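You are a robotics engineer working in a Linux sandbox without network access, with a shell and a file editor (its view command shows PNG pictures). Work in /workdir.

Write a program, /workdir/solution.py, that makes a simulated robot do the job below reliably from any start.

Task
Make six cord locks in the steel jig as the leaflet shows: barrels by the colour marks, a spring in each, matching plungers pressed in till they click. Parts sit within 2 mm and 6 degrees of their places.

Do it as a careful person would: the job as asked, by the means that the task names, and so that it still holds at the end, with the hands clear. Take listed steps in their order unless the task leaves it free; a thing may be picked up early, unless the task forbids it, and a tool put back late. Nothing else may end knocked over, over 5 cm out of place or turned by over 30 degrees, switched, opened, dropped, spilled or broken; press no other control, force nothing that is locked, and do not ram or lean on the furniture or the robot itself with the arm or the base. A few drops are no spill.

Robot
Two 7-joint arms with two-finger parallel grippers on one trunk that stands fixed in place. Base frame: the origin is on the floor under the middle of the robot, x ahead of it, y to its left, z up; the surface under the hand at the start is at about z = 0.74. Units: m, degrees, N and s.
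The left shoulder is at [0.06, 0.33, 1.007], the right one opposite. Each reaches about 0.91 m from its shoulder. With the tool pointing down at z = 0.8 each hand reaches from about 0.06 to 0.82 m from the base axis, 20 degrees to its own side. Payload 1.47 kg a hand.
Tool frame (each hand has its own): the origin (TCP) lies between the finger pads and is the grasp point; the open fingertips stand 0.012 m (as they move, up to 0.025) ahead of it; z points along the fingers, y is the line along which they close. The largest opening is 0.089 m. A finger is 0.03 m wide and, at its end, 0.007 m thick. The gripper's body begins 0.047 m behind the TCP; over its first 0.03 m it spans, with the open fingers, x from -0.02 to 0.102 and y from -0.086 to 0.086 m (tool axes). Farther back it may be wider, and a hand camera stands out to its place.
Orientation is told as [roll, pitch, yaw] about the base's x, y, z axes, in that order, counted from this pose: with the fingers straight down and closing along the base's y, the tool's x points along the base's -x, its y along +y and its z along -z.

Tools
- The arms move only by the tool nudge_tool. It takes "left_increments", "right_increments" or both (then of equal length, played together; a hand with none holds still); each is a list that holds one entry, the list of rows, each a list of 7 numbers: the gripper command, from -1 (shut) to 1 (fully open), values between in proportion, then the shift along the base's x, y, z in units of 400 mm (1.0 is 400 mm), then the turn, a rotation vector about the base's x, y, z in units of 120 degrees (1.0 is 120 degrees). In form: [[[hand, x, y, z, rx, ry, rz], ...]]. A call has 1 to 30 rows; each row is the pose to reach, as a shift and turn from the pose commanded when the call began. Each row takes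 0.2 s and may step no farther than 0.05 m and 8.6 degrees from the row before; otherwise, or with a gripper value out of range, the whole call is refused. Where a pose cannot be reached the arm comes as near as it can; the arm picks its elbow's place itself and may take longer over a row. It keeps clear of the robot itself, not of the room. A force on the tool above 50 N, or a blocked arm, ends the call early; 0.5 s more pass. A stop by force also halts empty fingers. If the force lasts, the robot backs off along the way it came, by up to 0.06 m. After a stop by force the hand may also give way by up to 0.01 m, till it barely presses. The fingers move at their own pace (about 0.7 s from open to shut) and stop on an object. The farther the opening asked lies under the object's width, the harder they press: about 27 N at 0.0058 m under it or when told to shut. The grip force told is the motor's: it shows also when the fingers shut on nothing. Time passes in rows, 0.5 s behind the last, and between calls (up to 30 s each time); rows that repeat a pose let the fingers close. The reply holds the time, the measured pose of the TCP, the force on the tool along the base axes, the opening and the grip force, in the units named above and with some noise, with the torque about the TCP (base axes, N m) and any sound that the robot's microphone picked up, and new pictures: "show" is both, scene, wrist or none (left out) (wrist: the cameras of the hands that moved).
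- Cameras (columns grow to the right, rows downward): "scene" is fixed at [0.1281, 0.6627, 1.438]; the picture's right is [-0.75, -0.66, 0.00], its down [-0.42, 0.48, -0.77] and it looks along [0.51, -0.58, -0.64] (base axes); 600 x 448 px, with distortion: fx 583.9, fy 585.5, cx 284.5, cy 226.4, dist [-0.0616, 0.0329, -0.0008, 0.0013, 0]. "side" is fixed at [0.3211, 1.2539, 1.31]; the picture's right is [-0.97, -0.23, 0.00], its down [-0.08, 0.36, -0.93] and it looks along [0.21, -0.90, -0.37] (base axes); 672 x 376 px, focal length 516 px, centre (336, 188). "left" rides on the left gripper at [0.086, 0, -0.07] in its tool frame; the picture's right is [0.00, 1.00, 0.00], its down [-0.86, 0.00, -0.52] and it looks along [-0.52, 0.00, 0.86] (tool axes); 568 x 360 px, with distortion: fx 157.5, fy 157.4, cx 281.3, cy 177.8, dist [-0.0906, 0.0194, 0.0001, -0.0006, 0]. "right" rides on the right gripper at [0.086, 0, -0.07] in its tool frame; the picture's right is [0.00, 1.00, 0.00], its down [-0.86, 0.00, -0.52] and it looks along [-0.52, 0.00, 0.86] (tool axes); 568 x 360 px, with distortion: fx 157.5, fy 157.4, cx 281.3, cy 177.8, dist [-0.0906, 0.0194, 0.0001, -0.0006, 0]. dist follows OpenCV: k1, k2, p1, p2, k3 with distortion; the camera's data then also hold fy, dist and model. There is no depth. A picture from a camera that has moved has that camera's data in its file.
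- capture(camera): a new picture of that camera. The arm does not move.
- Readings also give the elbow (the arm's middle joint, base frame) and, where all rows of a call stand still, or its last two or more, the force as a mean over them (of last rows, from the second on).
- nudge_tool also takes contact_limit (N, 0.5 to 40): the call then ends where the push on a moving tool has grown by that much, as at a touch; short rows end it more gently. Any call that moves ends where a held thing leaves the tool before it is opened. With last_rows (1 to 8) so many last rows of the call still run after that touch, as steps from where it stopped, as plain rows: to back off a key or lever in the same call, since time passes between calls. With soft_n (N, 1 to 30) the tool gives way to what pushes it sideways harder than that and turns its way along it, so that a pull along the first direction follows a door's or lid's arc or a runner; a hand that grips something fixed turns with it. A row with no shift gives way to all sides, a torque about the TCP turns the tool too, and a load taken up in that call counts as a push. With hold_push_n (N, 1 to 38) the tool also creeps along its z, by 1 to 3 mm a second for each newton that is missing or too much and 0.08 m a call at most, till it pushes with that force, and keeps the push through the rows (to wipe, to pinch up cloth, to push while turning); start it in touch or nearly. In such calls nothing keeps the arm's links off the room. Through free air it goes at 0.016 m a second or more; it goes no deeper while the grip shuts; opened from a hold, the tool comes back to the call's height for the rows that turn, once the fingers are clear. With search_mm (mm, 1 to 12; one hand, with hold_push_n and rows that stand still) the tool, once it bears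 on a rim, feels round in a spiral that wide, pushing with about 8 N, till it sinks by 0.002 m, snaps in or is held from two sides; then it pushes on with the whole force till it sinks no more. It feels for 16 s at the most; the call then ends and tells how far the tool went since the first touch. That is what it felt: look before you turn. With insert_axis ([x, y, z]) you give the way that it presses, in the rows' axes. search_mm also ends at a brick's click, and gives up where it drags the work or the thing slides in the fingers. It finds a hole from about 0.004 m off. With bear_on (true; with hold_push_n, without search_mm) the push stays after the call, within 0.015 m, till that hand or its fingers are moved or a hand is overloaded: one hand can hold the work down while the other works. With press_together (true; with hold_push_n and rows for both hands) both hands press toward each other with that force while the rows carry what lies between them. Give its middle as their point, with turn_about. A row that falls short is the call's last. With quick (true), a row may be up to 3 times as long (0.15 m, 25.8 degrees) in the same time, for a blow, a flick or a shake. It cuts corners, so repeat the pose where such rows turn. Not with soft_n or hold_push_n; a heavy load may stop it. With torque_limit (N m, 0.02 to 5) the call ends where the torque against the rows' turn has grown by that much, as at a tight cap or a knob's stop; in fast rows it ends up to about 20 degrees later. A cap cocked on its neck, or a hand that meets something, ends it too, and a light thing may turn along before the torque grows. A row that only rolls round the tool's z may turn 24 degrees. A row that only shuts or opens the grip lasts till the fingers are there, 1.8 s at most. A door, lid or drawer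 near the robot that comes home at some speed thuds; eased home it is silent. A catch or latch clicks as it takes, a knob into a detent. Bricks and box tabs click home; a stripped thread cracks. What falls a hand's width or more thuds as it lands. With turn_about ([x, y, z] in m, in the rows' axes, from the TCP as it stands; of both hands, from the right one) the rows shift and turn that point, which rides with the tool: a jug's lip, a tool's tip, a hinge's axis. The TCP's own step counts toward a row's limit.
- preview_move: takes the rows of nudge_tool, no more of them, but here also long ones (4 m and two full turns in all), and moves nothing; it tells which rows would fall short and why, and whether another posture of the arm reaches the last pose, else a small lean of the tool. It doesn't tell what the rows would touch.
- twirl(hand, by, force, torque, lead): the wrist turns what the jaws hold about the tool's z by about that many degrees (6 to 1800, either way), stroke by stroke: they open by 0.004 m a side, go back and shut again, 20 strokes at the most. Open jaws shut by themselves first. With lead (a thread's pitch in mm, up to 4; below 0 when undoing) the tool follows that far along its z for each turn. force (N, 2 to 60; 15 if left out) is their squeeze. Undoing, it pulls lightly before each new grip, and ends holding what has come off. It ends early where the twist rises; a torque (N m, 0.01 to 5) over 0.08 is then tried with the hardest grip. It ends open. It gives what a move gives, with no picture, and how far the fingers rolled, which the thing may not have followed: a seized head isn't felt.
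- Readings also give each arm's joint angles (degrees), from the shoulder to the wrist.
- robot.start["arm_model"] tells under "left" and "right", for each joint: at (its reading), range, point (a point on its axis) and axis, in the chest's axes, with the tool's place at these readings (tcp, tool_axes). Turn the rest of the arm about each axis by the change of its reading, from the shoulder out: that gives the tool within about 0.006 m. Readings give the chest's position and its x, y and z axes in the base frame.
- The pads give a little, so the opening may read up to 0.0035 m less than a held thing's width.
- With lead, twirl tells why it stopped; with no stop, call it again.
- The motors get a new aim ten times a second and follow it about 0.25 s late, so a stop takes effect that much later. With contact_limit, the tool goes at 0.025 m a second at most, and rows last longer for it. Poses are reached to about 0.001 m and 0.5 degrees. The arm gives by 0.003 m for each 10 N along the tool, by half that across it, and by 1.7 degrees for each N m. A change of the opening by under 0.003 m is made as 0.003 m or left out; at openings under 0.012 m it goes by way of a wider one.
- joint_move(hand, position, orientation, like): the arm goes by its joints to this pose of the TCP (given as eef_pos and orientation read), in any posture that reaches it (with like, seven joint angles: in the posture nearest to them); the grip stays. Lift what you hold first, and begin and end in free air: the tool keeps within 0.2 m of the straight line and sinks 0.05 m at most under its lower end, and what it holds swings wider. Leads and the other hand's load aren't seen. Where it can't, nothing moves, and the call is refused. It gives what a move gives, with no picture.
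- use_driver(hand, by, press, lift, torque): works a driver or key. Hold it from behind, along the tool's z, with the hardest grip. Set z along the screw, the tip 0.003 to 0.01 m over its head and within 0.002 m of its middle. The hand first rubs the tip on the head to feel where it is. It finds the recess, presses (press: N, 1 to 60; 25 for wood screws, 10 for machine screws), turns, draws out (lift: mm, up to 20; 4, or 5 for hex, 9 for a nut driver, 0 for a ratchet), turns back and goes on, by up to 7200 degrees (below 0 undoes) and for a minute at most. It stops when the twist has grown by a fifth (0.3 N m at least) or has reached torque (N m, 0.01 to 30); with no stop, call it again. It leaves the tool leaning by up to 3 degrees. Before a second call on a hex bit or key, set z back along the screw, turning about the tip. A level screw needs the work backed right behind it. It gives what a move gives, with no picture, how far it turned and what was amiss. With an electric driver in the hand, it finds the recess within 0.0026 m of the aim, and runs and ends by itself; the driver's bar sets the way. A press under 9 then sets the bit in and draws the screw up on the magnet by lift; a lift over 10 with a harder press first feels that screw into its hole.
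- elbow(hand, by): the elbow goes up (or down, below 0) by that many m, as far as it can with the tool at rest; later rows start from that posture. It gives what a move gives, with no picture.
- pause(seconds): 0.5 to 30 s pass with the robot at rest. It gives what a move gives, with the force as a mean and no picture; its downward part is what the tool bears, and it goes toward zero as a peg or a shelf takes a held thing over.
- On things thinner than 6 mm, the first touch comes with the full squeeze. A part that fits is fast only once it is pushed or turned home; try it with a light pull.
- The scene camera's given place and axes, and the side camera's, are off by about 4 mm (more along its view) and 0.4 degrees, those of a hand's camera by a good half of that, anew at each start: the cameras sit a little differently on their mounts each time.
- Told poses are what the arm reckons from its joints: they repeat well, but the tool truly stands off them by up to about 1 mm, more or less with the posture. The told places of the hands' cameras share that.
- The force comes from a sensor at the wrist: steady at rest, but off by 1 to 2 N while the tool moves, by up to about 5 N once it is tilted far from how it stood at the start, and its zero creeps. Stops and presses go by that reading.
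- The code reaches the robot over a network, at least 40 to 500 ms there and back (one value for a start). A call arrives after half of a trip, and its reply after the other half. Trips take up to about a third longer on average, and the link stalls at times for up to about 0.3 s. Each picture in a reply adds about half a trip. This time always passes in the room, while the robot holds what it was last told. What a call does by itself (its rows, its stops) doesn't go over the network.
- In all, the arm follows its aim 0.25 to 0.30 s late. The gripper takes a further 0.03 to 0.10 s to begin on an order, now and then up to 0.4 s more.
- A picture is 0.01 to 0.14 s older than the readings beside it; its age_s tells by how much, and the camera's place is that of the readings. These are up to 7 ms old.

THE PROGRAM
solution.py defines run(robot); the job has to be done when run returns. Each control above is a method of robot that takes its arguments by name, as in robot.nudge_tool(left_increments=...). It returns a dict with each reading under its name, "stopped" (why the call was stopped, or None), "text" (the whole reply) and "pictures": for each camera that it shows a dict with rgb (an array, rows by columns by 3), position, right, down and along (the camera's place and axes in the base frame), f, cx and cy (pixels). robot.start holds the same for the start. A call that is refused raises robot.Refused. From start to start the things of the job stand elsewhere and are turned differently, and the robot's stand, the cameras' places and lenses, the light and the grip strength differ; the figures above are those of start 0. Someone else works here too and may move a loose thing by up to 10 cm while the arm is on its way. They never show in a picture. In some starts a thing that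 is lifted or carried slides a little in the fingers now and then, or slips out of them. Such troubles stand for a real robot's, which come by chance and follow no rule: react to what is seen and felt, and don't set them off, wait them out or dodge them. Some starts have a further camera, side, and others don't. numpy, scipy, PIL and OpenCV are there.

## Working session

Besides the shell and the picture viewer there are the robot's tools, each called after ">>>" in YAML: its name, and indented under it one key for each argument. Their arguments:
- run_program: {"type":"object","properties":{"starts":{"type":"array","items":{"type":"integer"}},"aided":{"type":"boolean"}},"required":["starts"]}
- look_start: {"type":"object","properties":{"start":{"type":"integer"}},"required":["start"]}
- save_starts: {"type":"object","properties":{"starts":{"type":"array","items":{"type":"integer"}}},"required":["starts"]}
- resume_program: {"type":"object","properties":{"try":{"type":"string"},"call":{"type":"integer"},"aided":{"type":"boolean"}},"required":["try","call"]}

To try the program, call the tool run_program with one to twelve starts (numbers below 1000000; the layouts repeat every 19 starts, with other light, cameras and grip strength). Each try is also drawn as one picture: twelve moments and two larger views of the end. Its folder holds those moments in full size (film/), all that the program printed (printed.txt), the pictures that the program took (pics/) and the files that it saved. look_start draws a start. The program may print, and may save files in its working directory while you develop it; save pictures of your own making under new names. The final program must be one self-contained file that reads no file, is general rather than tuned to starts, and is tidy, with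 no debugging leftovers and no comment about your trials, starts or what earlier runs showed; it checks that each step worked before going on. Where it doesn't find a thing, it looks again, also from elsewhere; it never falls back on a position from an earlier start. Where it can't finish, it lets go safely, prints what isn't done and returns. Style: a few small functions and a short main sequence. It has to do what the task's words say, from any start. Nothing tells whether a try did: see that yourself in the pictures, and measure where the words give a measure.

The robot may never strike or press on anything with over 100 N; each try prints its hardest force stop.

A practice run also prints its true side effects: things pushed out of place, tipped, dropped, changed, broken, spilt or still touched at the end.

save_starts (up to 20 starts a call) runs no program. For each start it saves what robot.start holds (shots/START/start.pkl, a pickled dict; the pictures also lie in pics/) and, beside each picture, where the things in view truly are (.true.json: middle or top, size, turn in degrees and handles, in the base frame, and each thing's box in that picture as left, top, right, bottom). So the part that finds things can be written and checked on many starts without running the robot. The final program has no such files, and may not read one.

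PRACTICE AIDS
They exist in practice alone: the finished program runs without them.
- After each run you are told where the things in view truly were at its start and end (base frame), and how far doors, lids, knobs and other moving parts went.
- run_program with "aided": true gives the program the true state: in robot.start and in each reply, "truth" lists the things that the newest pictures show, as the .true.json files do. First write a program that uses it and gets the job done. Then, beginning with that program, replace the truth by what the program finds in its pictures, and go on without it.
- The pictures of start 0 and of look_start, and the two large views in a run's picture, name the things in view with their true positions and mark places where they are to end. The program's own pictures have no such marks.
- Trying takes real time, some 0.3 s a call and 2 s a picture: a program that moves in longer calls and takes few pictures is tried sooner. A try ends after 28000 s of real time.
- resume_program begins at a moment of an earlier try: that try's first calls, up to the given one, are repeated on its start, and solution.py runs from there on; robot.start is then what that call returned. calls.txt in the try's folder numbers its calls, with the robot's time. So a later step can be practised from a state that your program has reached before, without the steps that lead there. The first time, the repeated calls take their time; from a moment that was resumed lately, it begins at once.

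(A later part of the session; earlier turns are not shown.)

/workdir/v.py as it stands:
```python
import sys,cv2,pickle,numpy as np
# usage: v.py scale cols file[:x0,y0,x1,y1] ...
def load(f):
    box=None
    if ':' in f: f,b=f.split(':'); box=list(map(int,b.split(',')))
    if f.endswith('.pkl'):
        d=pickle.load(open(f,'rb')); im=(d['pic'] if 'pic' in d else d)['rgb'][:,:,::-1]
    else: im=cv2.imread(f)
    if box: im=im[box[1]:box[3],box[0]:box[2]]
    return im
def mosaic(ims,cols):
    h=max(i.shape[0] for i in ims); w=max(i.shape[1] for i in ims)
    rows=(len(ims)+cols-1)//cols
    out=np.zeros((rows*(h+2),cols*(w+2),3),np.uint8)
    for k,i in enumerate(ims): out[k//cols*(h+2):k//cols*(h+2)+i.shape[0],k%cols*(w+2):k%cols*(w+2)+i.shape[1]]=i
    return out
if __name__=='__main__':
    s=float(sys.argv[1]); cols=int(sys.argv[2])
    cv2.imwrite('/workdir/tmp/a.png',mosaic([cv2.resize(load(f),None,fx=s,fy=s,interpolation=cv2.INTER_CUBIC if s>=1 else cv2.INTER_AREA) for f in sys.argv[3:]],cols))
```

```bash
cd /workdir; cat src/d_arm.py src/e_plan.py
```

```text
# ---------------------------------------------------------------- the arms

OPEN, CRUISE = 0.0888, 0.856
POSTURE, UNWOUND = np.array([[0, 10, 0, 110, 0, 80, 0], [0, -30, 0, 120, 0, 30, 0]], float)


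class Trouble(Exception):
    """A step did not go as planned."""


class Arm:
    def __init__(self, robot, side):
        self.robot, self.side, self.sign = robot, side, 1 if side == "left" else -1
        self.shoulder = np.array([0.06, 0.33 * self.sign, 1.007])
        self.home = np.array([0.38, 0.47 * self.sign, 0.96, 0, 0])
        self.reply, self.opening, self.mount, self.clicked = robot.start, OPEN, np.eye(4), False
        self.load, self.tilt = None, 0   # the held part in the tool's frame, and the tilt at which it was taken
        self.straighten()

    def linkage(self, angles):
        """How the tool moves when the joints turn from their first readings to these."""
        model, motion = self.robot.start["arm_model"][self.side], np.eye(4)
        pivots = np.add(model["point"], self.robot.start["chest position"])
        for pivot, axis, change in zip(pivots, np.array(model["axis"]), np.subtract(angles, model["at"])):
            axes = Rotation.from_rotvec(axis * change, degrees=True).as_matrix()
            motion = motion @ frame(axes, pivot - axes @ pivot)
        return motion

    def swing(self, pose, like):
        """Bring the tool to a pose by the joints, in the posture that is nearest to this one."""
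        turned = Rotation.from_matrix(pose[:3, :3] @ np.diag([-1, 1, -1])).as_euler("xyz", degrees=True)
        self.reply = self.robot.joint_move(hand=self.side, position=pose[:3, 3].tolist(), orientation=turned.tolist(),
                                           like=like.tolist())

    def straighten(self):
        """Go home, into the posture that leaves the joints the most room; a wound-up arm first unwinds in steps."""
        try:
            self.swing(tool_pose(self.home), POSTURE)
        except self.robot.Refused:
            first = np.linalg.inv(self.linkage(self.angles)) @ self.tool
            for angles in np.linspace(self.angles, UNWOUND, 7)[1:]:
                with suppress(self.robot.Refused):
                    self.swing(self.linkage(angles) @ first, angles)
            self.swing(tool_pose(self.home), POSTURE)
        self.aim = self.home.copy()

    @property
    def angles(self):
        return np.array(self.reply[self.side + "_joint angles"])

    @property
    def contorted(self):
        return (abs(self.angles[[0, 2, 4]]) > (75, 75, 115)).any()

    @property
    def tool(self):
        turned = Rotation.from_euler("xyz", self.reply[self.side + "_orientation"], degrees=True).as_matrix()
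        return frame(turned @ np.diag([-1, 1, -1]), self.reply[self.side + "_eef_pos"])

    @property
    def width(self):
        return self.reply[self.side + "_width"]

    @property
    def held(self):
        """The part in the fingers, where it now is."""
        return replace(self.load, pose=self.tool @ self.load.pose)

    def unwound(self, aim):
        """The same aim, with its heading counted from the arm's outward direction."""
        outward = bearing(aim[:3] - self.shoulder)
        return np.array([*aim[:3], outward + wrapped(aim[3] - outward), aim[4]])

    def strain(self, aim):
        """How awkward an aim is for the arm; infinite if it is beyond it."""
        along = tool_pose(aim)[:3, 2]
        wrist = aim[:3] - 0.2468 * along - self.shoulder
        stretch = np.hypot(wrist @ along, np.linalg.norm(np.cross(wrist, along)) - 0.076)
        twist, across = abs(wrapped(aim[3] - bearing(aim[:3] - self.shoulder))), -self.sign * aim[1]
        on_trunk = -self.sign * wrist[1] - wrist[0] > 0.29
        if not 0.2 < stretch < 0.636 or twist > 135 or across > 0.25 or on_trunk or not -31 <= aim[4] <= 61:
            return np.inf
        return abs(aim[4]) / 20 + (twist / 100) ** 2 + max(stretch - 0.6, 0) / 0.025 + max(across, 0) / 0.1

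    def send(self, shifts, turns, **options):
        grip = np.full((len(shifts), 1), self.opening / OPEN * 2 - 1)
        rows = np.hstack([grip, shifts / 0.4, turns / 120]).tolist()
        self.reply = self.robot.nudge_tool(**{self.side + "_increments": [rows]}, **options)
        place, self.clicked = self.tool[:3, 3], self.clicked or "snap" in self.reply["text"]
        self.aim = np.append(place + (self.aim[:3] + shifts[-1] - place).clip(-0.0006, 0.0006), self.aim[3:])

    def go(self, *aims):
        """Move through these aims in straight lines."""
        steps = [self.aim]
        for aim in aims:
            way = aim - steps[-1]
            count = np.ceil(max(np.linalg.norm(way[:3]) / 0.04, abs(way[3:]).sum() / 7, 1e-3))
            steps += list(np.linspace(steps[-1], aim, int(count) + 1)[1:])
        for batch in np.array_split(steps[1:] + steps[-1:], len(steps) // 22 + 1):
            turns = Rotation.from_matrix([tool_pose(aim)[:3, :3] @ self.tool[:3, :3].T for aim in batch])
            self.send(batch[:, :3] - self.aim[:3], turns.as_rotvec(degrees=True))
            axis = self.tool[:3, 0]
            self.aim[3:] = batch[-1, 3] + wrapped(bearing(axis) - batch[-1, 3]), np.degrees(np.arcsin(axis[2]))
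            if self.reply["stopped"]:
                raise Trouble("the move was stopped: " + self.reply["stopped"])
        if not np.allclose(self.tool, tool_pose(aims[-1]), atol=(0.04, 0.04, 0.04, 0.003)):
            raise Trouble("the hand fell short of its aim")

    def shift(self, vector, pace=0.02, **options):
        """Move by so much as the hand stands, in steps no longer than the pace."""
        shifts = np.linspace(np.zeros(3), vector, int(min(np.linalg.norm(vector) / pace + 2, 30)))[1:]
        self.send(shifts, 0 * shifts, **options)

    def rise(self, height):
        self.shift(height * UP)

    def push(self, height, force, pace):
        """Go straight down to this height, or till the hand meets this force; how far above it the hand ends."""
        self.shift((height - self.aim[2]) * UP, pace, contact_limit=force)
        return self.aim[2] - height

    def lower(self, height, pace):
        """Go down gently; an early touch counts only if it is felt twice."""
        short = self.push(height, 4, pace)
        return short if short < 5 * MM else self.push(height, 4, pace)

    def feel(self, height):
        """Feel round for the hole under the held part and push it in; how far above this height the hand ends."""
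        self.send(np.zeros((3, 3)), np.zeros((3, 3)), hold_push_n=9, search_mm=5, insert_axis=[0, 0, -1])
        return self.aim[2] - height

    def grip(self, opening):
        self.opening = opening
        self.send(np.zeros((3, 3)), np.zeros((3, 3)))

    def look(self):
        picture = self.robot.capture(camera=self.side)["pictures"][self.side]
        return View(picture, self.tool, self.width, self.mount)


# ---------------------------------------------------------------- choosing grips

PLAY = 9 * MM
TILTS = range(-10, 61, 10)


class Relief:
    """The heights of the things on the table, to keep a hand off them."""

    def __init__(self, heights, solids):
        for solid in solids:
            heights = np.where(footprint(solid), np.maximum(heights, np.float32(solid[:, 2].max())), heights)
        self.tight, self.roomy = cv2.dilate(heights, disc(1)), cv2.dilate(heights, disc(3))

    def crowding(self, aim, opening):
        """Nothing where the hand has room, something where it has little, infinite where it would touch."""
        points = apply(tool_pose(aim), np.vstack(fingers(round(opening, 3)) + [BODY] + [WRIST] * int(aim[4] > 35)))
        if (lookup(self.tight, points) > points[:, 2]).any():
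            return np.inf
        return 2.0 * (lookup(self.roomy, points) > points[:, 2]).any()


def headings(part):
    """The headings at which level jaws lie flat against the part."""
    if part.kind is SPRING and part.upright:
        return list(range(0, 360, 15))
    return [bearing(axis) + side for axis in part.pose[:3, :3].T if abs(axis[2]) < 0.3 for side in (90, -90)]


def faced(part, heading):
    """A spring has no top: count as its top the upper end, or the one that points away from this heading."""
    if part.kind is SPRING and part.pose[:3, 2] @ (turn("z", heading)[:, 0] - 2 * UP) > 0:
        return part.reversed
    return part


def pinch(part, heading, tilt, edgewise=False):
    """The aim at which the pads hold the part, if need be with their very edge, and its width between them."""
    points, axes = apply(part.pose, part.kind.points), tool_pose((0, 0, 0, heading, tilt))[:3, :3]
    across, end = points @ axes[:, 1], faced(part, heading).top
    spot = part.place + (UP if part.kind is BARREL and end[2] < -0.7 else end) * part.kind.grip
    spot += axes[:, 1] * ((across.max() + across.min()) / 2 - spot @ axes[:, 1])
    depth, (sine, _, cosine) = min(spot[2] - points[:, 2].min() - 1.5 * MM, part.kind.depth), abs(axes[2])
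    inset = 1.5 * MM if edgewise else depth / (sine + cosine)
    on_pad = (np.sign(tilt) * (inset - 15 * MM), 0, reach_of_tips(np.ptp(across)) - (depth - inset * sine) / cosine)
    return aim_for(on_pad, spot, heading, tilt), np.ptp(across)


def aim_for(riding, point, heading, tilt):
    """The aim that brings a point that rides with the tool to this point."""
    return np.array([*(point - tool_pose((0, 0, 0, heading, tilt))[:3, :3] @ riding), heading, tilt])


def in_hand(part, aim):
    return replace(part, pose=np.linalg.inv(tool_pose(aim)) @ faced(part, aim[3]).pose, surface=-np.inf)


@dataclass(eq=False)
class Way:
    """A way to stand over something of this width with a hand."""
    cost: float
    arm: Arm
    aim: np.ndarray
    width: float
    edgewise: bool = False   # whether the pads hold it only with their edge
    askew: bool = False      # whether they close on its corners, which does to get it out of a tight place

    def resembles(self, arm, aim):
        return (arm is self.arm and apart(aim, self.aim) < 0.03
                and abs(wrapped(aim[3] - self.aim[3])) < 40 and abs(aim[4] - self.aim[4]) < 15)


def cheapest(ways):
    return min((way for way in ways if way and way.cost < np.inf), key=lambda way: way.cost, default=None)


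class Planner:
    """Weighs the ways to take one part and to put it somewhere; a way like one that has failed costs more."""

    def __init__(self, relief, failures):
        self.relief, self.failures = relief, failures

    def way(self, arm, aim, width, extra=0):
        cost = arm.strain(aim) + extra + 3 * sum(way.resembles(arm, aim) for way in self.failures)
        if cost < np.inf:
            cost += self.relief.crowding(aim, width + PLAY)
        return Way(cost, arm, arm.unwound(aim), width)

    def grip(self, arms, part, put, askew=False):
        """The way to take the part that costs least, together with the way that put finds to put it down."""
        ways, best = [], None
        for heading, tilt, edgewise in product(range(0, 360, 15) if askew else headings(part), TILTS, (False, True)):
            aim, width = pinch(part, heading, tilt, edgewise)
            ways += [replace(self.way(arm, aim, width, 6 * edgewise), edgewise=edgewise, askew=askew) for arm in arms]
        for way in sorted(ways, key=lambda way: way.cost):
            if way.cost >= (best.cost if best else np.inf):
                break
            then = put(way.arm, in_hand(part, way.aim), way.width, way.aim[4])
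            best = cheapest([best, then and replace(way, cost=way.cost + then.cost)])
        return best

    def into(self, jig, pocket, arm, load, width, tilt):
        """The best way to bring an upright part to its place in the jig.

        A spring jams unless it is let go in the middle of the oblong bore, so the jaws should close along that.
        """
        middle = np.append(jig.pocket(pocket)[:2], load.kind.seat)
        if load.kind is SPRING:
            turns = [(angle, 4 * abs(np.cos(np.radians(angle)))) for angle in range(0, 360, 30)]
        else:
            turns = [(angle + 90 * (width > 22 * MM), 0) for angle in (0, 180)]
        return cheapest(self.way(arm, aim_for(load.place, middle, bearing(jig.pose[:, 0]) + angle, tilt), width, extra)
                        for angle, extra in turns)

    def upon(self, arms, jig, pocket):
        """The best way to stand on a plunger in the jig with the lowest edge of the shut fingertips."""
        top, ways = np.append(jig.pocket(pocket)[:2], PLUNGER.seat + 14 * MM), []
        for arm, angle, tilt in product(arms, range(0, 360, 90), range(0, 61, 10)):
            edge = (-15 * MM * np.sign(tilt), 0, reach_of_tips(0))
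            aim = aim_for(edge, top, bearing(jig.pose[:, 0]) + angle, tilt)
            ways.append(self.way(arm, aim, 0, tilt / 20 + 0.7 * (apart(aim, arm.aim) > 0.15)))
        return cheapest(ways)

    def around(self, arms, part, lean):
        """The best way to close the jaws on a part in the jig, along its lean if that can be done."""
        return cheapest(self.way(arm, *pinch(part, heading, tilt), 3 * abs(np.cos(np.radians(heading - bearing(lean)))))
                        for arm, heading, tilt in product(arms, headings(part), range(0, 31, 10)))

    def onto(self, spots, arm, load, width, tilt):
        """The best way to set a part down on one of these spots: upright, or else a step nearer to that."""
        up = tool_pose((0, 0, 0, 0, tilt))[:3, :3] @ load.top
        lean, slack = np.degrees(np.arctan2(up[0], up[2])), load.kind.lean
        if up[2] < -0.7:
            swings = [(80, 5), (-80, 5), (60, 6), (-60, 6)]
        elif abs(up[1]) > 0.7:
            swings = [(0, 12)]
        else:
            swings = [(lean, 0), (lean - np.sign(lean) * slack, 1.5)] + [(0, 12)] * int(abs(lean) > 60)
        ways = []
        for (swing, extra), heading, spot in product(swings, range(0, 360, 45), spots):
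            axes = tool_pose((0, 0, 0, heading, tilt + swing))[:3, :3]
            pose = resting(load.kind, axes @ load.pose[:3, :3], spot, TABLE)
            aim = aim_for(load.place, pose[:3, 3], heading, tilt + swing)
            drop = max(TABLE + 1.5 * MM - aim[2] - (fingers(round(width, 3))[0] @ axes[2]).min(), 0)
            if drop < (5 * MM if extra < 5 else 15 * MM):
                ways.append(self.way(arm, raised(aim, drop), width, extra + drop / 0.003 + 2 * axes[0] @ load.top))
        return cheapest(ways)
```

```bash
cd /workdir; cat src/f_job.py src/z_debug.py
```

```text
# ---------------------------------------------------------------- the workplace

MIDDLE = (0.45, 0.03)


class Bench:
    """The two arms, and what is known of the things on the table."""

    def __init__(self, robot):
        self.arms = [Arm(robot, "right"), Arm(robot, "left")]
        self.jig, self.board, self.parts, self.heights = None, [], [], np.full(CELLS, TABLE, np.float32)
        self.progress = [0] * len(POCKETS)   # how many of the stages each pocket is through
        self.locked = [False] * len(POCKETS)
        self.presses, self.leans, self.checked = [0] * len(POCKETS), {}, set()
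        self.attempt, self.failures, self.surveyed = None, [], False
        self.troubles = self.detours = 0     # both since the last part went in

    def fitted(self, kind, pocket):
        """A part as it sits in this pocket."""
        middle = {BARREL: BARREL.seat, SPRING: BARREL_TOP - 19 * MM, PLUNGER: PLUNGER.seat - MM}[kind]
        pose = frame(self.jig.pose[:3, :3], np.append(self.jig.pocket(pocket)[:2], middle))
        return Part(kind, self.colour_for(kind, pocket), pose, JIG_TOP)

    def colour_for(self, kind, pocket):
        return WIRE if kind is SPRING else self.jig.colours[pocket]

    def lock(self, pocket):
        return [self.fitted(kind, pocket) for kind in STAGES[:self.progress[pocket]]]

    def locks(self):
        return [solid for pocket in range(len(POCKETS)) for part in self.lock(pocket) for solid in part.solids]

    def fixtures(self):
        return [apply(self.jig.pose, JIG)] + self.board + self.locks() if self.jig else []

    def solids(self, without=None):
        return self.fixtures() + [solid for part in self.parts if part is not without for solid in part.solids]

    def relief(self, without=None):
        return Relief(self.heights, self.solids(without))

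    def planner(self, without=None):
        return Planner(self.relief(without), self.failures)

    def floors_at(self, point):
        """The levels on which a part can rest at this point."""
        if any(lookup(~grown(~footprint(board), 3), point) for board in self.board):
            return SLOT_FLOOR, BOARD_TOP
        return (JIG_TOP, POCKET_FLOOR) if lookup(footprint(apply(self.jig.pose, JIG)), point) else (TABLE,)

    def spots(self):
        """A few clear places that both arms reach."""
        room = cv2.distanceTransform(np.uint8(abs(self.relief().tight - TABLE) < MM), cv2.DIST_L2, 3) * CELL
        places = box(range(360, 561, 20), range(-160, 261, 20), [0])
        chosen = []
        for place in sorted(places, key=lambda p: 0.2 * apart(p, MIDDLE) - min(lookup(room, p), 0.09)):
            if lookup(room, place) > 0.03 and all(apart(place, other) > 0.07 for other in chosen):
                chosen.append(place)
        return chosen[:3]

    def travel(self, arm, aim):
        """Bring a hand over an aim and down to it, with the other hand out of the way."""
        for other in self.arms:
            if other is not arm and apart(other.aim, other.home) > 0.01:
                self.park(other)
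        relief = self.relief()
        route = [raised(end, max(CRUISE - end[2], 0)) for end in (arm.aim, aim)]
        if any(relief.crowding(step, arm.opening) for step in np.linspace(*route, 12)[1:-1]):
            route[1:1] = [np.array([min(end[0], 0.58), *end[1:]]) for end in route]
        arm.go(*route, aim)

    def park(self, arm):
        """Bring a hand home, or as near to it as its posture lets it, and straighten the arm."""
        try:
            self.travel(arm, arm.home)
        except Trouble:
            if arm.reply["stopped"] or arm.aim[2] < CRUISE:
                raise
        arm.straighten()

    def photograph(self, arm):
        """Four pictures over this arm's half of the table; after trouble from somewhat other places."""
        if arm.contorted:
            self.park(arm)
        views, arm.opening = [], OPEN
        aside = np.random.uniform(-0.04, 0.04, 2) * (self.troubles > 0)
        near, far = (0.21, 0.47) if arm.sign > 0 else (-0.03, -0.27)
        for x, y, tilt in ((0.4, far, 10), (0.64, far, 30), (0.64, near, 30), (0.4, near, 10)):
            self.travel(arm, np.array([x - abs(aside[0]), y + aside[1], 0.87, 0, tilt]))
            views.append(arm.look())
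        arm.mount = arm.mount @ mount_error(views)
        return [View(*view.shot, arm.mount) for view in views]

    def survey(self):
        """Find the jig, the board, the loose parts and all that is in the way."""
        views = self.photograph(self.arms[0]) + self.photograph(self.arms[1])
        jig = find_jig(views)
        if jig is None:
            raise Trouble("the jig isn't to be seen")
        self.jig, self.board, self.parts = jig, find_board(views), [part for part in self.parts if part.jammed]
        hidden = self.locks() + [apply(jig.pose, mark) for mark in MARKS] + [part.solids[0] for part in self.parts]
        barred = ~grown(~bulk(clutter(views, self.fixtures()), 7), 10)
        self.parts += find_parts(views, COLOURS, self.floors_at, hidden, barred)
        barred = grown(bulk(clutter(views, self.solids()), 5), 1) | footprint(apply(jig.pose, JIG))
        self.parts += find_parts(views, [WIRE], self.floors_at, hidden, barred)
        self.heights, self.surveyed = clutter(views, self.solids()), True

    def finished(self):
        return (min(self.progress) == len(STAGES) and len(self.checked) == len(POCKETS)
                and not self.unpressed() and not self.leans)

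    def unpressed(self):
        return [pocket for pocket, count in enumerate(self.progress)
                if count == len(STAGES) and not self.locked[pocket] and self.presses[pocket] < 2]


# ---------------------------------------------------------------- the steps

def lookout(arm, aim, point, relief):
    """An aim like this one from which the camera looks down on the point past the fingers; or else one over it."""
    height = CRUISE - (0 if arm.load else 0.014)
    for tilt, swing in product((min(aim[4], 10), 20, 30), (0, 30, -30, 60, -60, 90, -90, 120, -120)):
        trial = aim_for(CAMERA, point, aim[3] + swing, tilt)
        trial = arm.unwound(raised(trial, height - trial[2]))
        if arm.strain(trial) < np.inf and relief.crowding(trial, arm.opening) < np.inf:
            return trial
    return raised(aim, height - aim[2])


def choose(bench, kind):
    """The next part to take, the way to take it, and its pocket; None for a pocket means a clear spot."""
    def rank(part):
        failures = sum(apart(way.aim, part.place) < 0.02 for way in bench.failures)
        return failures, part.quality < (0.62 if kind is SPRING else 0.75), not part.upright, apart(part.place, bench.jig.pose[:, 3])

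    pockets = [i for i, count in enumerate(bench.progress) if count == STAGES.index(kind)]
    colours = [bench.colour_for(kind, pocket) for pocket in pockets]
    wanted = sorted((part for part in bench.parts if part.kind is kind and part.colour in colours), key=rank)
    near = [part.place for part in wanted] + [bench.jig.pocket(pocket) for pocket in pockets]
    blocking = [part for part in bench.parts if part not in wanted and any(apart(part.place, p) < 0.04 for p in near)]
    spots = bench.spots()
    for part in wanted + blocking * bool(wanted):
        planner, handy = bench.planner(part), apart(part.place, MIDDLE) < 0.17
        for pocket, colour in zip(pockets, colours) if part in wanted and part.upright else ():
            free = all(apart(other.place, bench.jig.pocket(pocket)) > 0.024 or other is part or other.kind is SPRING
                       for other in bench.parts)
            way = free and part.colour == colour and planner.grip(bench.arms, part, partial(planner.into, bench.jig, pocket))
            if way and (way.cost < 8 or handy):
                return part, way, pocket
        way = planner.grip(bench.arms, part, partial(planner.onto, spots))
        if way:
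            return part, way, None
    for part in wanted:
        planner = bench.planner(part)
        way = planner.grip(bench.arms, part, partial(planner.onto, spots), askew=True)
        if way:
            return part, way, None
    return None


def examine(bench, part, way):
    """Look at a part from straight above and at a slant, ending over its grip; the part as it is seen from there."""
    arm, bench.attempt = way.arm, way
    if arm.contorted:
        bench.park(arm)
    arm.opening = way.width + PLAY
    behind = way.aim + (*turn("z", way.aim[3])[:2, 0] * -0.09, CRUISE - way.aim[2], 0, 0)
    steep = way.aim[4] > 30 and part.kind is not SPRING and arm.strain(behind) < np.inf
    bench.travel(arm, behind if steep else lookout(arm, way.aim, part.place, bench.relief()))
    views = [arm.look()]
    bench.travel(arm, raised(way.aim, 0.03))
    views.append(arm.look())
    for chosen in (views, views[1:], views[:1]):
        seen = identify(chosen, part.colour, part.place, bench.floors_at(part.place), part)
        if convincing(seen):
            seen.examined, seen.jammed, bench.parts[bench.parts.index(part)] = True, part.jammed, seen
            return seen
        if seen and seen.quality < 0.1:
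            break
    bench.parts.remove(part)
    raise Trouble(f"the {part.kind.name} isn't where it seemed to be")


def reconsider(bench, kind):
    """Look closely at a part that has the colour of a missing one but was taken for another kind."""
    colours = [bench.colour_for(kind, i) for i, count in enumerate(bench.progress) if count == STAGES.index(kind)]
    for part in sorted(bench.parts, key=lambda part: part.quality):
        if part.colour in colours and not part.examined:
            planner = bench.planner(part)
            way = planner.grip(bench.arms, part, partial(planner.onto, bench.spots()))
            if way:
                part.kind = kind
                return examine(bench, part, way)
    raise Trouble(f"no {kind.name} is in sight that a hand can take")


def take(bench, part, way):
    """Lift a part; False if from close by it turns out to need another grip."""
    arm, (heading, tilt), seen = way.arm, way.aim[3:], examine(bench, part, way)
    turned = 0 if way.askew else min((wrapped(other - heading) for other in headings(seen)), key=abs)
    aim, width = pinch(seen, heading + turned, tilt, way.edgewise)
    now, before = faced(seen, heading).top, faced(part, heading).top
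    if seen.kind is not part.kind or now @ before < 0.9 or abs(now[2] - before[2]) > 0.1 or abs(turned) > 20:
        return False
    arm.go(np.array([*aim[:2], arm.aim[2], *aim[3:]]))
    if arm.lower(aim[2], 0.005) > 3 * MM:
        raise Trouble(f"the fingers met something on the way down to the {part.kind.name}")
    arm.grip(0)
    shut = arm.width
    if not (5 * MM if way.askew else width - 4.5 * MM) < shut < width + 1.5 * MM:
        arm.grip(width + PLAY)
        raise Trouble(f"the fingers shut to {shut / MM:.1f} mm on the {part.kind.name}")
    arm.load, arm.tilt = in_hand(seen, aim), tilt
    arm.load.pose[[0, 2], 3] = apply(np.linalg.inv(arm.tool), seen.place)[[0, 2]]
    bench.parts.remove(seen)
    arm.rise(0.03)
    return True


def check_grip(arm):
    if arm.width < 5 * MM:
        raise Trouble(f"the {arm.load.kind.name} has slipped out of the fingers")


def let_go(arm):
    arm.grip(arm.width + PLAY)
    arm.load = None
    arm.rise(0.03)


def clear_spot(bench, arm):
    """The aim at which the held part rests on a clear spot."""
    check_grip(arm)
    way = bench.attempt = bench.planner().onto(bench.spots(), arm, arm.load, arm.width, arm.tilt)
    if way is None:
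        raise Trouble("there is no clear spot to set the part down")
    return way.aim


def pour(bench, arm, aim):
    """Turn the held barrel's mouth down close over the table, so that its spring slides out."""
    bench.travel(arm, np.append(aim[:4], arm.tilt))
    arm.go(aim)
    arm.rise(0.015)
    bench.parts.append(Part(SPRING, WIRE, resting(SPRING, np.eye(3), arm.held.place, TABLE)))
    arm.load.jammed = bench.surveyed = False


def set_down(bench, arm):
    """Put the held part on a clear spot, upright if that can be done."""
    aim = clear_spot(bench, arm)
    if arm.load.jammed and tool_pose(aim)[2, :3] @ arm.load.top > 0.7:
        pour(bench, arm, raised(aim, 0.015))
        aim = clear_spot(bench, arm)
    bench.travel(arm, raised(aim, 0.03))
    check_grip(arm)
    arm.lower(aim[2] - 1 * MM, 0.003)
    part = replace(arm.held, surface=TABLE, examined=False)
    let_go(arm)
    bench.parts.append(part)


def inspect(bench, arm, aim, pocket):
    """Look down on a pocket: find the jig afresh, and note how far its lock has come and what is amiss with it."""
    bench.travel(arm, lookout(arm, aim, bench.jig.pocket(pocket), bench.relief()))
    view = arm.look()
    jig = bench.jig.seen_in([view])
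    if jig is None:
        raise Trouble("the jig is no longer where it was")
    bench.jig, pose = jig, frame(jig.pose[:3, :3], jig.pocket(pocket))
    count = contents(view, pose, jig.colours[pocket], bench.progress[pocket])
    bench.progress[pocket] = count and max(bench.progress[pocket], WITH_BARREL)
    lean = lean_of(view, pose, bench.lock(pocket)) if count else np.zeros(3)
    if np.linalg.norm(lean) > 2.5 * MM:
        bench.leans[pocket] = lean
        raise Trouble(f"the barrel leans in pocket {pocket + 1}")
    if count == JAMMED:
        bench.progress[pocket] = EMPTY
        bench.parts.append(replace(bench.fitted(BARREL, pocket), jammed=True))
        raise Trouble(f"the spring has jammed in pocket {pocket + 1}")
    bench.progress[pocket], bench.locked[pocket] = count, bench.locked[pocket] and count == WITH_PLUNGER
    return count


def line_up(bench, arm, aim, pocket):
    """From close over a barrel, the aim that has it in the middle between the jaws."""
    barrel, jaws = bench.fitted(BARREL, pocket), arm.tool[:3, 1]
    pose, agreed = refine([arm.look()], barrel.model, barrel.pose, (2, 2, 0.01, 0.01, 0.01, 1), (4, 3, 2.5))
    aim = aim + (*jaws * ((pose[:3, 3] - barrel.place) @ jaws) * (agreed > 15), 0, 0)
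    arm.go(raised(aim, 0.02))
    return aim


def sink(arm, aim, long_way):
    """Lower the held part into its hole, feeling for that if it lands on the rim."""
    kind = arm.load.kind
    beyond = 1 * MM if kind is SPRING else 3 * MM
    short = arm.lower(aim[2] - beyond, 0.002) - beyond
    for _ in range(2):
        short = arm.feel(aim[2]) if short > 2 * MM and kind is not PLUNGER else short
    if short > 3.5 * MM:
        raise Trouble(f"the {kind.name} stops {short / MM:.1f} mm short of its seat")
    astray = (aim - arm.aim)[:3] @ long_way
    if kind is SPRING and abs(astray) > 0.7 * MM:
        arm.shift(astray * long_way)


def insert(bench, arm, pocket):
    """Bring the held part to its place in the jig and let it go there."""
    check_grip(arm)
    kind, yaw = arm.load.kind, bearing(bench.jig.pose[:, 0])
    way = bench.attempt = bench.planner().into(bench.jig, pocket, arm, arm.load, arm.width, arm.tilt)
    if way is None:
        raise Trouble("the pocket can't be reached with this grip")
    if inspect(bench, arm, way.aim, pocket) != STAGES.index(kind):
        raise Trouble(f"pocket {pocket + 1} isn't ready for its {kind.name}")
    heading = way.aim[3] + wrapped(bearing(bench.jig.pose[:, 0]) - yaw)
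    aim = aim_for(arm.load.place, np.append(bench.jig.pocket(pocket)[:2], kind.seat), heading, arm.tilt)
    bench.travel(arm, raised(aim, 0.022))
    aim = aim if kind is BARREL else line_up(bench, arm, aim, pocket)
    check_grip(arm)
    arm.clicked = False
    sink(arm, aim, bench.jig.pose[:3, 0])
    bench.progress[pocket], bench.locked[pocket] = STAGES.index(kind) + 1, kind is PLUNGER and arm.clicked
    let_go(arm)
    if inspect(bench, arm, aim, pocket) <= STAGES.index(kind):
        raise Trouble(f"the {kind.name} isn't to be seen in pocket {pocket + 1}")
    bench.failures = [way for way in bench.failures if apart(way.aim, aim) > 0.03]
    bench.detours = bench.troubles = 0


def reseat(bench, pocket):
    """Pinch the top of a lock that leans, and draw it over the middle of its pocket."""
    lean, top = bench.leans.pop(pocket), bench.lock(pocket)[2 * (bench.progress[pocket] == len(STAGES))]
    way = bench.attempt = bench.planner().around(bench.arms, top, lean)
    if way is None:
        raise Trouble(f"no hand can straighten the lock in pocket {pocket + 1}")
    arm = way.arm
    arm.opening = way.width + 1.5 * PLAY
    bench.travel(arm, way.aim + (*lean[:2], 0.03, 0, 0))
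    arm.lower(way.aim[2] + 4 * MM, 0.003)
    arm.grip(0)
    arm.shift((way.aim - arm.aim)[:3] * (1, 1, 0), 0.002, contact_limit=8)
    let_go(arm)
    inspect(bench, arm, way.aim, pocket)


def review(bench, pocket):
    """Have a last look at a finished lock."""
    bench.checked.add(pocket)
    way = bench.planner().upon(bench.arms, bench.jig, pocket)
    if way and inspect(bench, way.arm, way.aim, pocket) != len(STAGES):
        raise Trouble(f"the lock in pocket {pocket + 1} isn't whole")


def press(bench, pocket):
    """Press a plunger in with the shut fingertips till it clicks."""
    bench.presses[pocket] += 1
    way = bench.attempt = bench.planner().upon(bench.arms, bench.jig, pocket)
    if way is None:
        raise Trouble(f"no hand can press the plunger in pocket {pocket + 1}")
    arm = way.arm
    arm.opening, arm.clicked = 0, False
    bench.travel(arm, raised(way.aim, 0.03))
    arm.grip(0)
    for force in (22, 30, 38):
        arm.go(raised(way.aim, 0.006))
        arm.push(way.aim[2] - force * 0.8 * MM - 0.004, force, 0.002)
        arm.rise(0.04)
        bench.locked[pocket] = arm.clicked
        if arm.clicked:
            return
    raise Trouble(f"the plunger in pocket {pocket + 1} doesn't click")


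def advance(bench):
    """Do the next thing that the earliest unfinished stage needs."""
    if not bench.surveyed:
        clear_hands(bench)
        bench.survey()
    if bench.leans:
        return reseat(bench, min(bench.leans))
    if bench.unpressed():
        return press(bench, bench.unpressed()[0])
    if min(bench.progress) == len(STAGES):
        return review(bench, min(set(range(len(POCKETS))) - bench.checked))
    kind, bench.detours = STAGES[min(bench.progress)], bench.detours + 1
    if bench.detours > 7:
        raise Trouble(f"no {kind.name} gets any nearer to the jig")
    plan = choose(bench, kind)
    if plan is None:
        return reconsider(bench, kind)
    part, way, pocket = plan
    if take(bench, part, way):
        set_down(bench, way.arm) if pocket is None else insert(bench, way.arm, pocket)


def clear_hands(bench):
    """Raise both hands and set down what they hold."""
    for arm in bench.arms:
        if arm.opening == 0 and not arm.load:
            arm.grip(arm.width + PLAY)
        arm.rise(max(CRUISE - arm.aim[2], 0))
        if arm.load and arm.contorted:
            bench.park(arm)
        if arm.load and arm.width > 5 * MM:
            set_down(bench, arm)
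        arm.load = None


def withdraw(bench):
    clear_hands(bench)
    for arm in bench.arms:
        bench.travel(arm, arm.home)


def tried(robot, bench, step):
    """Whether a step went well; if not, its way is shunned and the table is to be surveyed anew."""
    try:
        step(bench)
    except (Trouble, robot.Refused) as trouble:
        print("Trouble:", trouble)
        bench.failures += [bench.attempt] * (bench.attempt is not None)
        bench.attempt, bench.troubles, bench.detours, bench.surveyed = None, bench.troubles + 1, 0, False
        return False
    return True


def report(bench):
    for pocket, count in enumerate(bench.progress):
        if count < len(STAGES):
            print(f"Not done: pocket {pocket + 1} lacks its", ", ".join(kind.name for kind in STAGES[count:]))
        elif not bench.locked[pocket]:
            print(f"Not done: the plunger in pocket {pocket + 1} has not clicked")
    print(sum(bench.locked), "of", len(POCKETS), "cord locks are made.")


def run(robot):
    bench = Bench(robot)
    for _ in range(150):
        if bench.troubles > 10 or bench.finished():
            break
        tried(robot, bench, advance)
    any(tried(robot, bench, withdraw) for _ in range(4))
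    report(bench)


# ======== development logging (not part of the final program)
import pickle as _pk, time as _tm, traceback as _tb
_LOG = open("log.txt", "w")
_S = dict(n=0, truth=None, t0=_tm.time(), view=0)
def _log(*a):
    print(f"[{_S['n']}]", *a, file=_LOG, flush=True)
def _mm(p): return np.round(np.asarray(p)[:3] * 1000, 1).tolist()
def _aim(a): return _mm(a) + np.round(a[3:]).tolist()
def _part(p): return "None" if p is None else f"{p.kind.name}{p.colour}@{_mm(p.place)} up={np.round(p.pose[:3,2],2).tolist()} yaw={bearing(p.pose[:,0]):.0f}"
def _true(p, kind=None):
    T = [t for t in _S["truth"] or [] if (kind or "l") in t["name"] and "jig" not in t["name"]]
    if not T: return ""
    t = min(T, key=lambda t: np.linalg.norm(np.array(t["centre"]) - p))
    return f"TRUE {t['name'][:4]}{t['name'][-7:]} d={_mm(np.array(t['centre']) - p)} yaw={t['yaw']} tilt={t['tilt']}"
class _Robot:
    def __init__(s, r): s.r, s.Refused, s.start = r, r.Refused, r.start
    def __getattr__(s, name):
        def f(**k):
            _S["n"] += 1
            t = _tm.time(); r = getattr(s.r, name)(**k); _S[name] = _S.get(name, 0) + _tm.time() - t
            if r.get("truth"): _S["truth"] = r["truth"]; _S["all"] = (_S.get("all", []) + [r["truth"]] * (name == "capture"))[-8:]
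            extra = [l[:150] for l in r["text"].split("\n") if not l.startswith(("left_", "right_", "chest", "time_s", "truth", "picture")) and l.strip()
                     and "changed by as much" not in l and "joints allow" not in l]
            if extra and name != "capture": _log("   reply:", extra)
            return r
        return f
_look = Arm.look
def _l(self):
    r = self.robot.capture(camera=self.side); pic = r["pictures"][self.side]
    meta = dict(pic={k: v for k, v in pic.items() if k != "rgb"}, tool=self.tool, w=self.width, mount=self.mount, side=self.side, truth=r.get("truth"),
                load=None if not self.load else (self.load.kind.name, self.load.colour, self.load.pose), png=cv2.imencode(".png", pic["rgb"])[1])
    _pk.dump(meta, open(f"v{_S['n']:04d}.pkl", "wb"))
    if self.load and r.get("truth"): _log("   in hand", _true(self.held.place, self.load.kind.name), "w", round(self.width * 1000, 1))
    return View(pic, self.tool, self.width, self.mount)
Arm.look = _l
def _wrap(owner, name, after):
    old = getattr(owner, name) if owner else globals()[name]
    def new(*a, **k):
        r = old(*a, **k); after(r, *a, **k); return r
    setattr(owner, name, new) if owner else globals().__setitem__(name, new)
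def _survey(r, b):
    _log("survey jig", _mm(b.jig.pose[:, 3]), round(bearing(b.jig.pose[:, 0]), 1), b.jig.colours, "board", len(b.board), "progress", b.progress,
         {k.name: sum(p.kind is k for p in b.parts) for k in STAGES}, "mounts", [_mm(a.mount[:, 3]) for a in b.arms])
    _log("   ", "; ".join(f"{p.kind.name[0]}{p.colour}{'' if p.upright else 'L'}({p.place[0]*1000:.0f},{p.place[1]*1000:.0f})" for p in b.parts))
    T = {}
    for t in sum(_S.get("all", []), []):
        if any(k in t["name"] for k in ("barrel", "spring", "plunger")): T[t["name"], tuple(np.round(np.array(t["centre"]) * 200))] = t
    T = [t for t in T.values() if not (t["tilt"] % 180 < 6 and any(apart(t["centre"], b.jig.pocket(i)) < 0.004 and b.progress[i] > [k.name in t["name"] for k in STAGES].index(True) for i in range(6)))]
    bad = [f"MISSED {t['name'][:4]}{t['name'][-7:]}{_mm(t['centre'])}t{t['tilt']}" for t in T if not any(apart(t["centre"], p.place) < 0.01 and p.kind.name in t["name"] for p in b.parts)]
    bad += [f"PHANTOM {p.kind.name}{p.colour}{_mm(p.place)[:2]}q{p.quality:.2f}" for p in b.parts if T and p.place[0] < 0.86 and not any(apart(t["centre"], p.place) < 0.01 and p.kind.name in t["name"] for t in T)]
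    if bad: _log("   ", *bad)
    cv2.imwrite(f"h{_S['n']:04d}.png", np.uint8(np.sqrt((b.relief().tight - TABLE).clip(0) / 0.3) * 255)[::-1, ::-1])
_wrap(Bench, "survey", _survey)
_wrap(None, "choose", lambda r, b, k: _log("CHOOSE", *(["nothing"] if r is None else [_part(r[0]), f"q={r[0].quality:.2f}", r[1].arm.side, _aim(r[1].aim), f"cost {r[1].cost:.1f} pocket", r[2]])))
_wrap(Arm, "go", lambda r, a, *aims: _log("   go", a.side[0], _aim(a.aim), "J", np.round(a.reply[a.side + "_joint angles"]).astype(int).tolist()))
_go = Arm.go
def _g(a, *aims):
    start = _aim(a.aim), a.reply[a.side + "_joint angles"]
    try: _go(a, *aims)
    except Trouble:
        _log("   GO FAILED", a.side, start, "->", [_aim(x) for x in aims], "at", _aim(a.aim), a.reply[a.side + "_orientation"], a.reply[a.side + "_joint angles"], a.reply["text"][-300:].replace("\n", "|")); raise
Arm.go = _g
_wrap(None, "lean_of", lambda r, v, p, lock: np.linalg.norm(r) > 0.0015 and _log("   lean", _mm(r)))
_wrap(None, "line_up", lambda r, b, a, aim, i: _log("   line_up", _mm(r - aim)))
_wrap(Arm, "straighten", lambda r, a: _log("   straighten", a.side[0], "J", np.round(a.reply[a.side + "_joint angles"]).astype(int).tolist()))
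_wrap(Arm, "feel", lambda r, a, h: _log(f"   feel short={r*1000:.1f}", _aim(a.aim)))
_wrap(None, "identify", lambda r, views, *a, **k: len(views) <= 3 and _log("   seen", _part(r), f"q={r.quality:.2f} " + _true(r.place, r.kind.name) if r else ""))
_wrap(Arm, "push", lambda r, a, h, f, p: _log(f"   lower f={f} short={r*1000:.1f}", _aim(a.aim), "F", a.reply[a.side + "_force"], "stop" if a.reply["stopped"] else "", "w", round(a.width * 1000, 1)))
_wrap(None, "inspect", lambda r, b, a, aim, i: _log("   inspect", i, "->", r, _true(b.fitted(STAGES[r - 1], i).place, STAGES[r - 1].name) if r and not a.load else ""))
_print = print
def print(*a, **k):
    if "file" not in k: _log(*a); a = (f"[{_S['n']}]",) + tuple(str(x)[:110] for x in a)
    _print(*a, **k)
_run = run
def run(robot):
    try: _run(_Robot(robot))
    except Exception: _log(_tb.format_exc()); raise
    print("calls", _S["n"], "real s", round(_tm.time() - _S["t0"]), "moves", round(_S["nudge_tool"]), "pics", round(_S["capture"]))
```

```bash
cd /workdir; ls runs | tail -30; cat lg.sh; cat tmp/base.py; cat tmp/fake.py; cat tmp/exp7.py
```

```text
032_start2
033_start2
034_start2
035_start1
035_start12
035_start5
035_start8
036_start2
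037_start38
037_start41
037_start42
037_start44
037_start45
037_start48
037_start49
037_start51
037_start52
037_start56
038_start39
038_start40
038_start42
038_start43
038_start45
038_start46
038_start47
038_start48
038_start50
038_start51
038_start53
038_start54
#!/bin/bash
# lg.sh run from to [width] [exclude regexp]
awk -F'[][]' -v a=$2 -v b=$3 '$2>=a && $2<=b' $(ls -d /workdir/runs/$1* | head -1)/log.txt | grep -v "^\[[0-9]*\]     [bsp][0-9]" | grep -Ev "${5:- go }" | sed 's/\.0\b//g; s/, /,/g; s/   */ /g' | cut -c1-${4:-170}
import sys,glob,re,pickle,time; sys.path.insert(0,'/workdir')
for _f in sorted(glob.glob('/workdir/src/[a-y]_*.py')): exec(compile(open(_f).read(),_f,'exec'))
from v import mosaic
np.set_printoptions(precision=2,suppress=True,linewidth=170,legacy='1.25')
PAL=np.array([[255,0,255],[0,150,0],[255,0,0],[255,255,0],[0,0,255],[40,40,40],[220,220,220],[0,255,255]])
KN={k.name:k for k in STAGES}
def rd(run): return sorted(glob.glob(f'/workdir/runs/{run}*'),key=len)[0]
def V(run,n,mount=None):
    m=pickle.load(open(f'{rd(run)}/v{n:04d}.pkl','rb')); pic=dict(m['pic'],rgb=cv2.imdecode(m['png'],1))
    v=View(pic,m['tool'],m['w'],m['mount'] if mount is None else mount); v.m=m; v.n=n; return v
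def nums(run): return sorted(int(f[-8:-4]) for f in glob.glob(f'{rd(run)}/v*.pkl'))
def loglines(run,key): return [(int(l[1:l.index(']')]),l.strip()) for l in open(f'{rd(run)}/log.txt') if key in l and l[0]=='[']
def draw(v,solids=(),box=(0,0,568,360),s=2,lab=False,txt=None):
    im=v.rgb
    if lab: im=PAL[v.label]*(0.5+0.5*v.open[...,None])
    im=np.clip((np.clip(im[box[1]:box[3],box[0]:box[2],::-1],0,255)/255.)**0.75*255,0,255).astype(np.uint8)
    im=cv2.resize(im,None,fx=s,fy=s,interpolation=cv2.INTER_CUBIC if not lab else cv2.INTER_NEAREST)
    for so in solids:
        uv=(v.project(so)-box[:2]+0.5)*s-0.5
        cv2.polylines(im,[cv2.convexHull(np.int32(np.clip(uv,-5000,5000)*16))],True,(255,0,255),1,cv2.LINE_AA,4)
    cv2.putText(im,txt or str(v.n),(2,12),0,0.45,(255,255,255),1,cv2.LINE_AA)
    return im
def crop(v,p,r=30,s=3,solids=(),**k):
    c=np.clip(v.project(np.array(p)).astype(int),r,(568-r,360-r)); return draw(v,solids,(c[0]-r,c[1]-r,c[0]+r,c[1]+r),s,**k)
def show(ims,c=2): cv2.imwrite('/workdir/tmp/a.png',mosaic(ims,c))
def truejig(run):
    for n in nums(run):
        for t in pickle.load(open(f'{rd(run)}/v{n:04d}.pkl','rb'))['truth'] or []:
            if 'lock jig' in t['name']: return Jig(frame(turn('z',t['yaw']),np.array(t['centre'])+[0,0,0.01]),[2,4,3,4,3,2])
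__name__='x'
exec(open('/workdir/tmp/t13.py').read())
class A(Arm):
    def __init__(s,side): s.side,s.sign=side,1 if side=='left' else -1; s.shoulder=np.array([0.06,0.33*s.sign,1.007]); s.aim=s.home=np.array([0.38,0.47*s.sign,0.96,0,0]); s.load=None; s.opening=0.03
def resurvey(run,n,progress):
    vs=surveyviews(run,n); b=Bench.__new__(Bench); b.progress=progress; b.parts=[]; b.failures=[]; b.arms=[0,1]; b.photograph=lambda a:vs[4*a:4*a+4]; b.survey(); b.arms=[A('right'),A('left')]; return b,vs
def aimtxt(a): return np.round(a*[1000,1000,1000,1,1]).astype(int).tolist()
def plantxt(r): return 'nothing' if r is None else f"{r[0].kind.name[0]}{r[0].colour} {r[1].arm.side} {aimtxt(r[1].aim)} cost {r[1].cost:.1f} pocket {r[2]}"
def hmap(b): return cv2.cvtColor(np.uint8(np.sqrt((b.relief().tight - TABLE).clip(0) / 0.3) * 255)[::-1, ::-1],cv2.COLOR_GRAY2BGR)

_D = dict(left=6, armed=False, rng=np.random.default_rng())
_take = take
def take(bench, part, way):
    r = _take(bench, part, way)
    _D["armed"] = r and _D["left"] > 0 and _D["rng"].random() < {"barrel": 0.2, "spring": 0.4, "plunger": 0.25}[part.kind.name]
    return r
_send = Arm.send
def _s(self, shifts, turns, **o):
    if not (_D["armed"] and self.load and not o and len(shifts) > 4): return _send(self, shifts, turns, **o)
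    _D["armed"], _D["left"] = False, _D["left"] - 1
    k = _D["rng"].integers(0, len(shifts) - 1)
    grip = np.full((len(shifts), 1), -1.0); grip[k:] = (self.width + 0.008) / OPEN * 2 - 1
    self.reply = self.robot.nudge_tool(**{self.side + "_increments": [np.hstack([grip, shifts / 0.4, turns / 120])[:k + 3].tolist()]})
    axis = self.tool[:3, 0]
    self.aim = np.array([*self.tool[:3, 3], self.aim[3] + wrapped(bearing(axis) - self.aim[3]), np.degrees(np.arcsin(axis[2]))])
    self.grip(0)
    raise Trouble(f"DROP {self.load.kind.name}{self.load.colour} near {_aim(self.aim)}")
Arm.send = _s
_print2 = print
def print(*a, **k):
    if "file" in k or a[0] != "Trouble:": return _print2(*a, **k)
    _log(*a)
```

```bash
cd /workdir; for s in 51 39 53; do echo == $s; grep -E "CHOOSE|Trouble" runs/038_start$s/log.txt | sed 's/\.0\b//g; s/, /,/g' | cut -c1-170 | grep -B9 -m1 "any nearer"; done
```

```text
== 51
[228] CHOOSE nothing
[228] Trouble: no barrel is in sight that a hand can take
[248] CHOOSE barrel4@[314.2,72.9,748.9] up=[-0.89,0.45,-0] yaw=63 q=0.84 left [307.9,76.1,765.8,-27,0] cost 10.1 pocket None
[260] CHOOSE barrel4@[400.3,160,750.1] up=[-1,0.01,0] yaw=90 q=0.89 left [393.3,160.1,767,-0,0] cost 10.3 pocket None
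[272] CHOOSE barrel4@[399.9,159.9,748.9] up=[-1,0,0] yaw=90 q=0.90 left [392.9,159.9,765.7,-0,0] cost 10.3 pocket None
[284] CHOOSE barrel4@[400.3,159.5,748.6] up=[-1,0.01,0] yaw=90 q=0.91 left [393.3,159.5,765.4,-0,0] cost 10.3 pocket None
[296] CHOOSE barrel4@[399.7,159.9,748.8] up=[-1,0,-0] yaw=90 q=0.91 left [392.7,159.9,765.7,-0,0] cost 10.3 pocket None
[308] CHOOSE barrel4@[399.9,159.8,748.9] up=[-1,0,-0] yaw=90 q=0.90 left [392.9,159.8,765.7,-0,0] cost 10.3 pocket None
[320] CHOOSE barrel4@[399.9,159.4,748.8] up=[-1,0,0] yaw=90 q=0.90 left [392.9,159.4,765.6,-0,0] cost 10.3 pocket None
[332] Trouble: no barrel gets any nearer to the jig
== 39
[354] CHOOSE barrel3@[399.4,81,749] up=[-1,0.02,0] yaw=89 q=0.88 left [392.4,81.1,765.9,-1,0] cost 10.2 pocket None
[364] Trouble: DROP barrel3 near [392.7,146.5,855.9,-0,0]
[386] CHOOSE barrel3@[400.8,82,749.2] up=[-1,0.01,0] yaw=89 q=0.89 left [393.8,82.1,766.1,-1,0] cost 10.2 pocket None
[398] CHOOSE barrel3@[359.6,140,749.5] up=[-1,0,0] yaw=90 q=0.93 left [352.6,140,766.3,0,0] cost 10.1 pocket None
[410] CHOOSE barrel3@[360.5,139.8,748.8] up=[-1,-0,-0] yaw=90 q=0.92 left [353.5,139.8,765.6,0,0] cost 10.1 pocket None
[422] CHOOSE barrel3@[360.7,139.5,748.7] up=[-1,0.01,0] yaw=90 q=0.91 left [353.7,139.5,765.5,-0,0] cost 10.1 pocket None
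[434] CHOOSE barrel3@[360.3,139.7,748.9] up=[-1,-0,-0] yaw=90 q=0.92 left [353.3,139.7,765.7,0,0] cost 10.1 pocket None
[446] CHOOSE barrel3@[359.9,140,748.7] up=[-1,0.01,-0] yaw=90 q=0.89 left [352.9,140.1,765.5,-0,0] cost 10.1 pocket None
[458] CHOOSE barrel3@[360.1,139.7,749] up=[-1,-0,-0] yaw=90 q=0.90 left [353.1,139.7,765.8,0,0] cost 10.1 pocket None
[470] Trouble: no barrel gets any nearer to the jig
== 53
[982] CHOOSE plunger3@[570.5,-106.9,765.7] up=[-0,-0.98,0.19] yaw=-90 q=0.79 right [570.5,-124.5,785.8,90,50] cost 4.4 pocket None
[998] CHOOSE plunger3@[399.8,-99.8,758] up=[0,0,1] yaw=-135 q=0.83 left [399.8,-99.8,783,-135,0] cost 1.7 pocket 4
[1024] CHOOSE plunger2@[663.2,-50.2,747.8] up=[0.92,0.34,0.19] yaw=110 q=0.84 right [676.4,-45.3,768,20,10] cost 12.4 pocket None
[1039] CHOOSE plunger2@[655.4,-128.3,748] up=[0.07,0.98,0.19] yaw=176 q=0.84 right [665.9,-128.7,768,-4,10] cost 19.4 pocket None
[1052] CHOOSE plunger2@[400.1,-140.3,748] up=[-0.98,0.01,0.19] yaw=-90 q=0.88 right [390.8,-140.2,765.9,-0,0] cost 10.7 pocket None
[1064] CHOOSE plunger2@[399.9,-139.6,747.2] up=[-0.98,-0,0.19] yaw=-90 q=0.89 right [390.6,-139.6,765.1,0,0] cost 10.7 pocket None
[1078] CHOOSE plunger2@[399.9,-140.5,747.2] up=[-0.98,0.01,0.19] yaw=-91 q=0.88 right [390.6,-140.4,765.2,-1,0] cost 10.7 pocket None
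[1090] CHOOSE plunger2@[399.9,-140.4,747.5] up=[-0.98,-0,0.19] yaw=-90 q=0.88 right [390.6,-140.4,765.4,0,0] cost 10.7 pocket None
[1102] CHOOSE plunger2@[400.1,-140.6,747.4] up=[-0.98,-0,0.19] yaw=-90 q=0.89 right [390.8,-140.6,765.4,0,0] cost 10.7 pocket None
[1114] Trouble: no plunger gets any nearer to the jig
```

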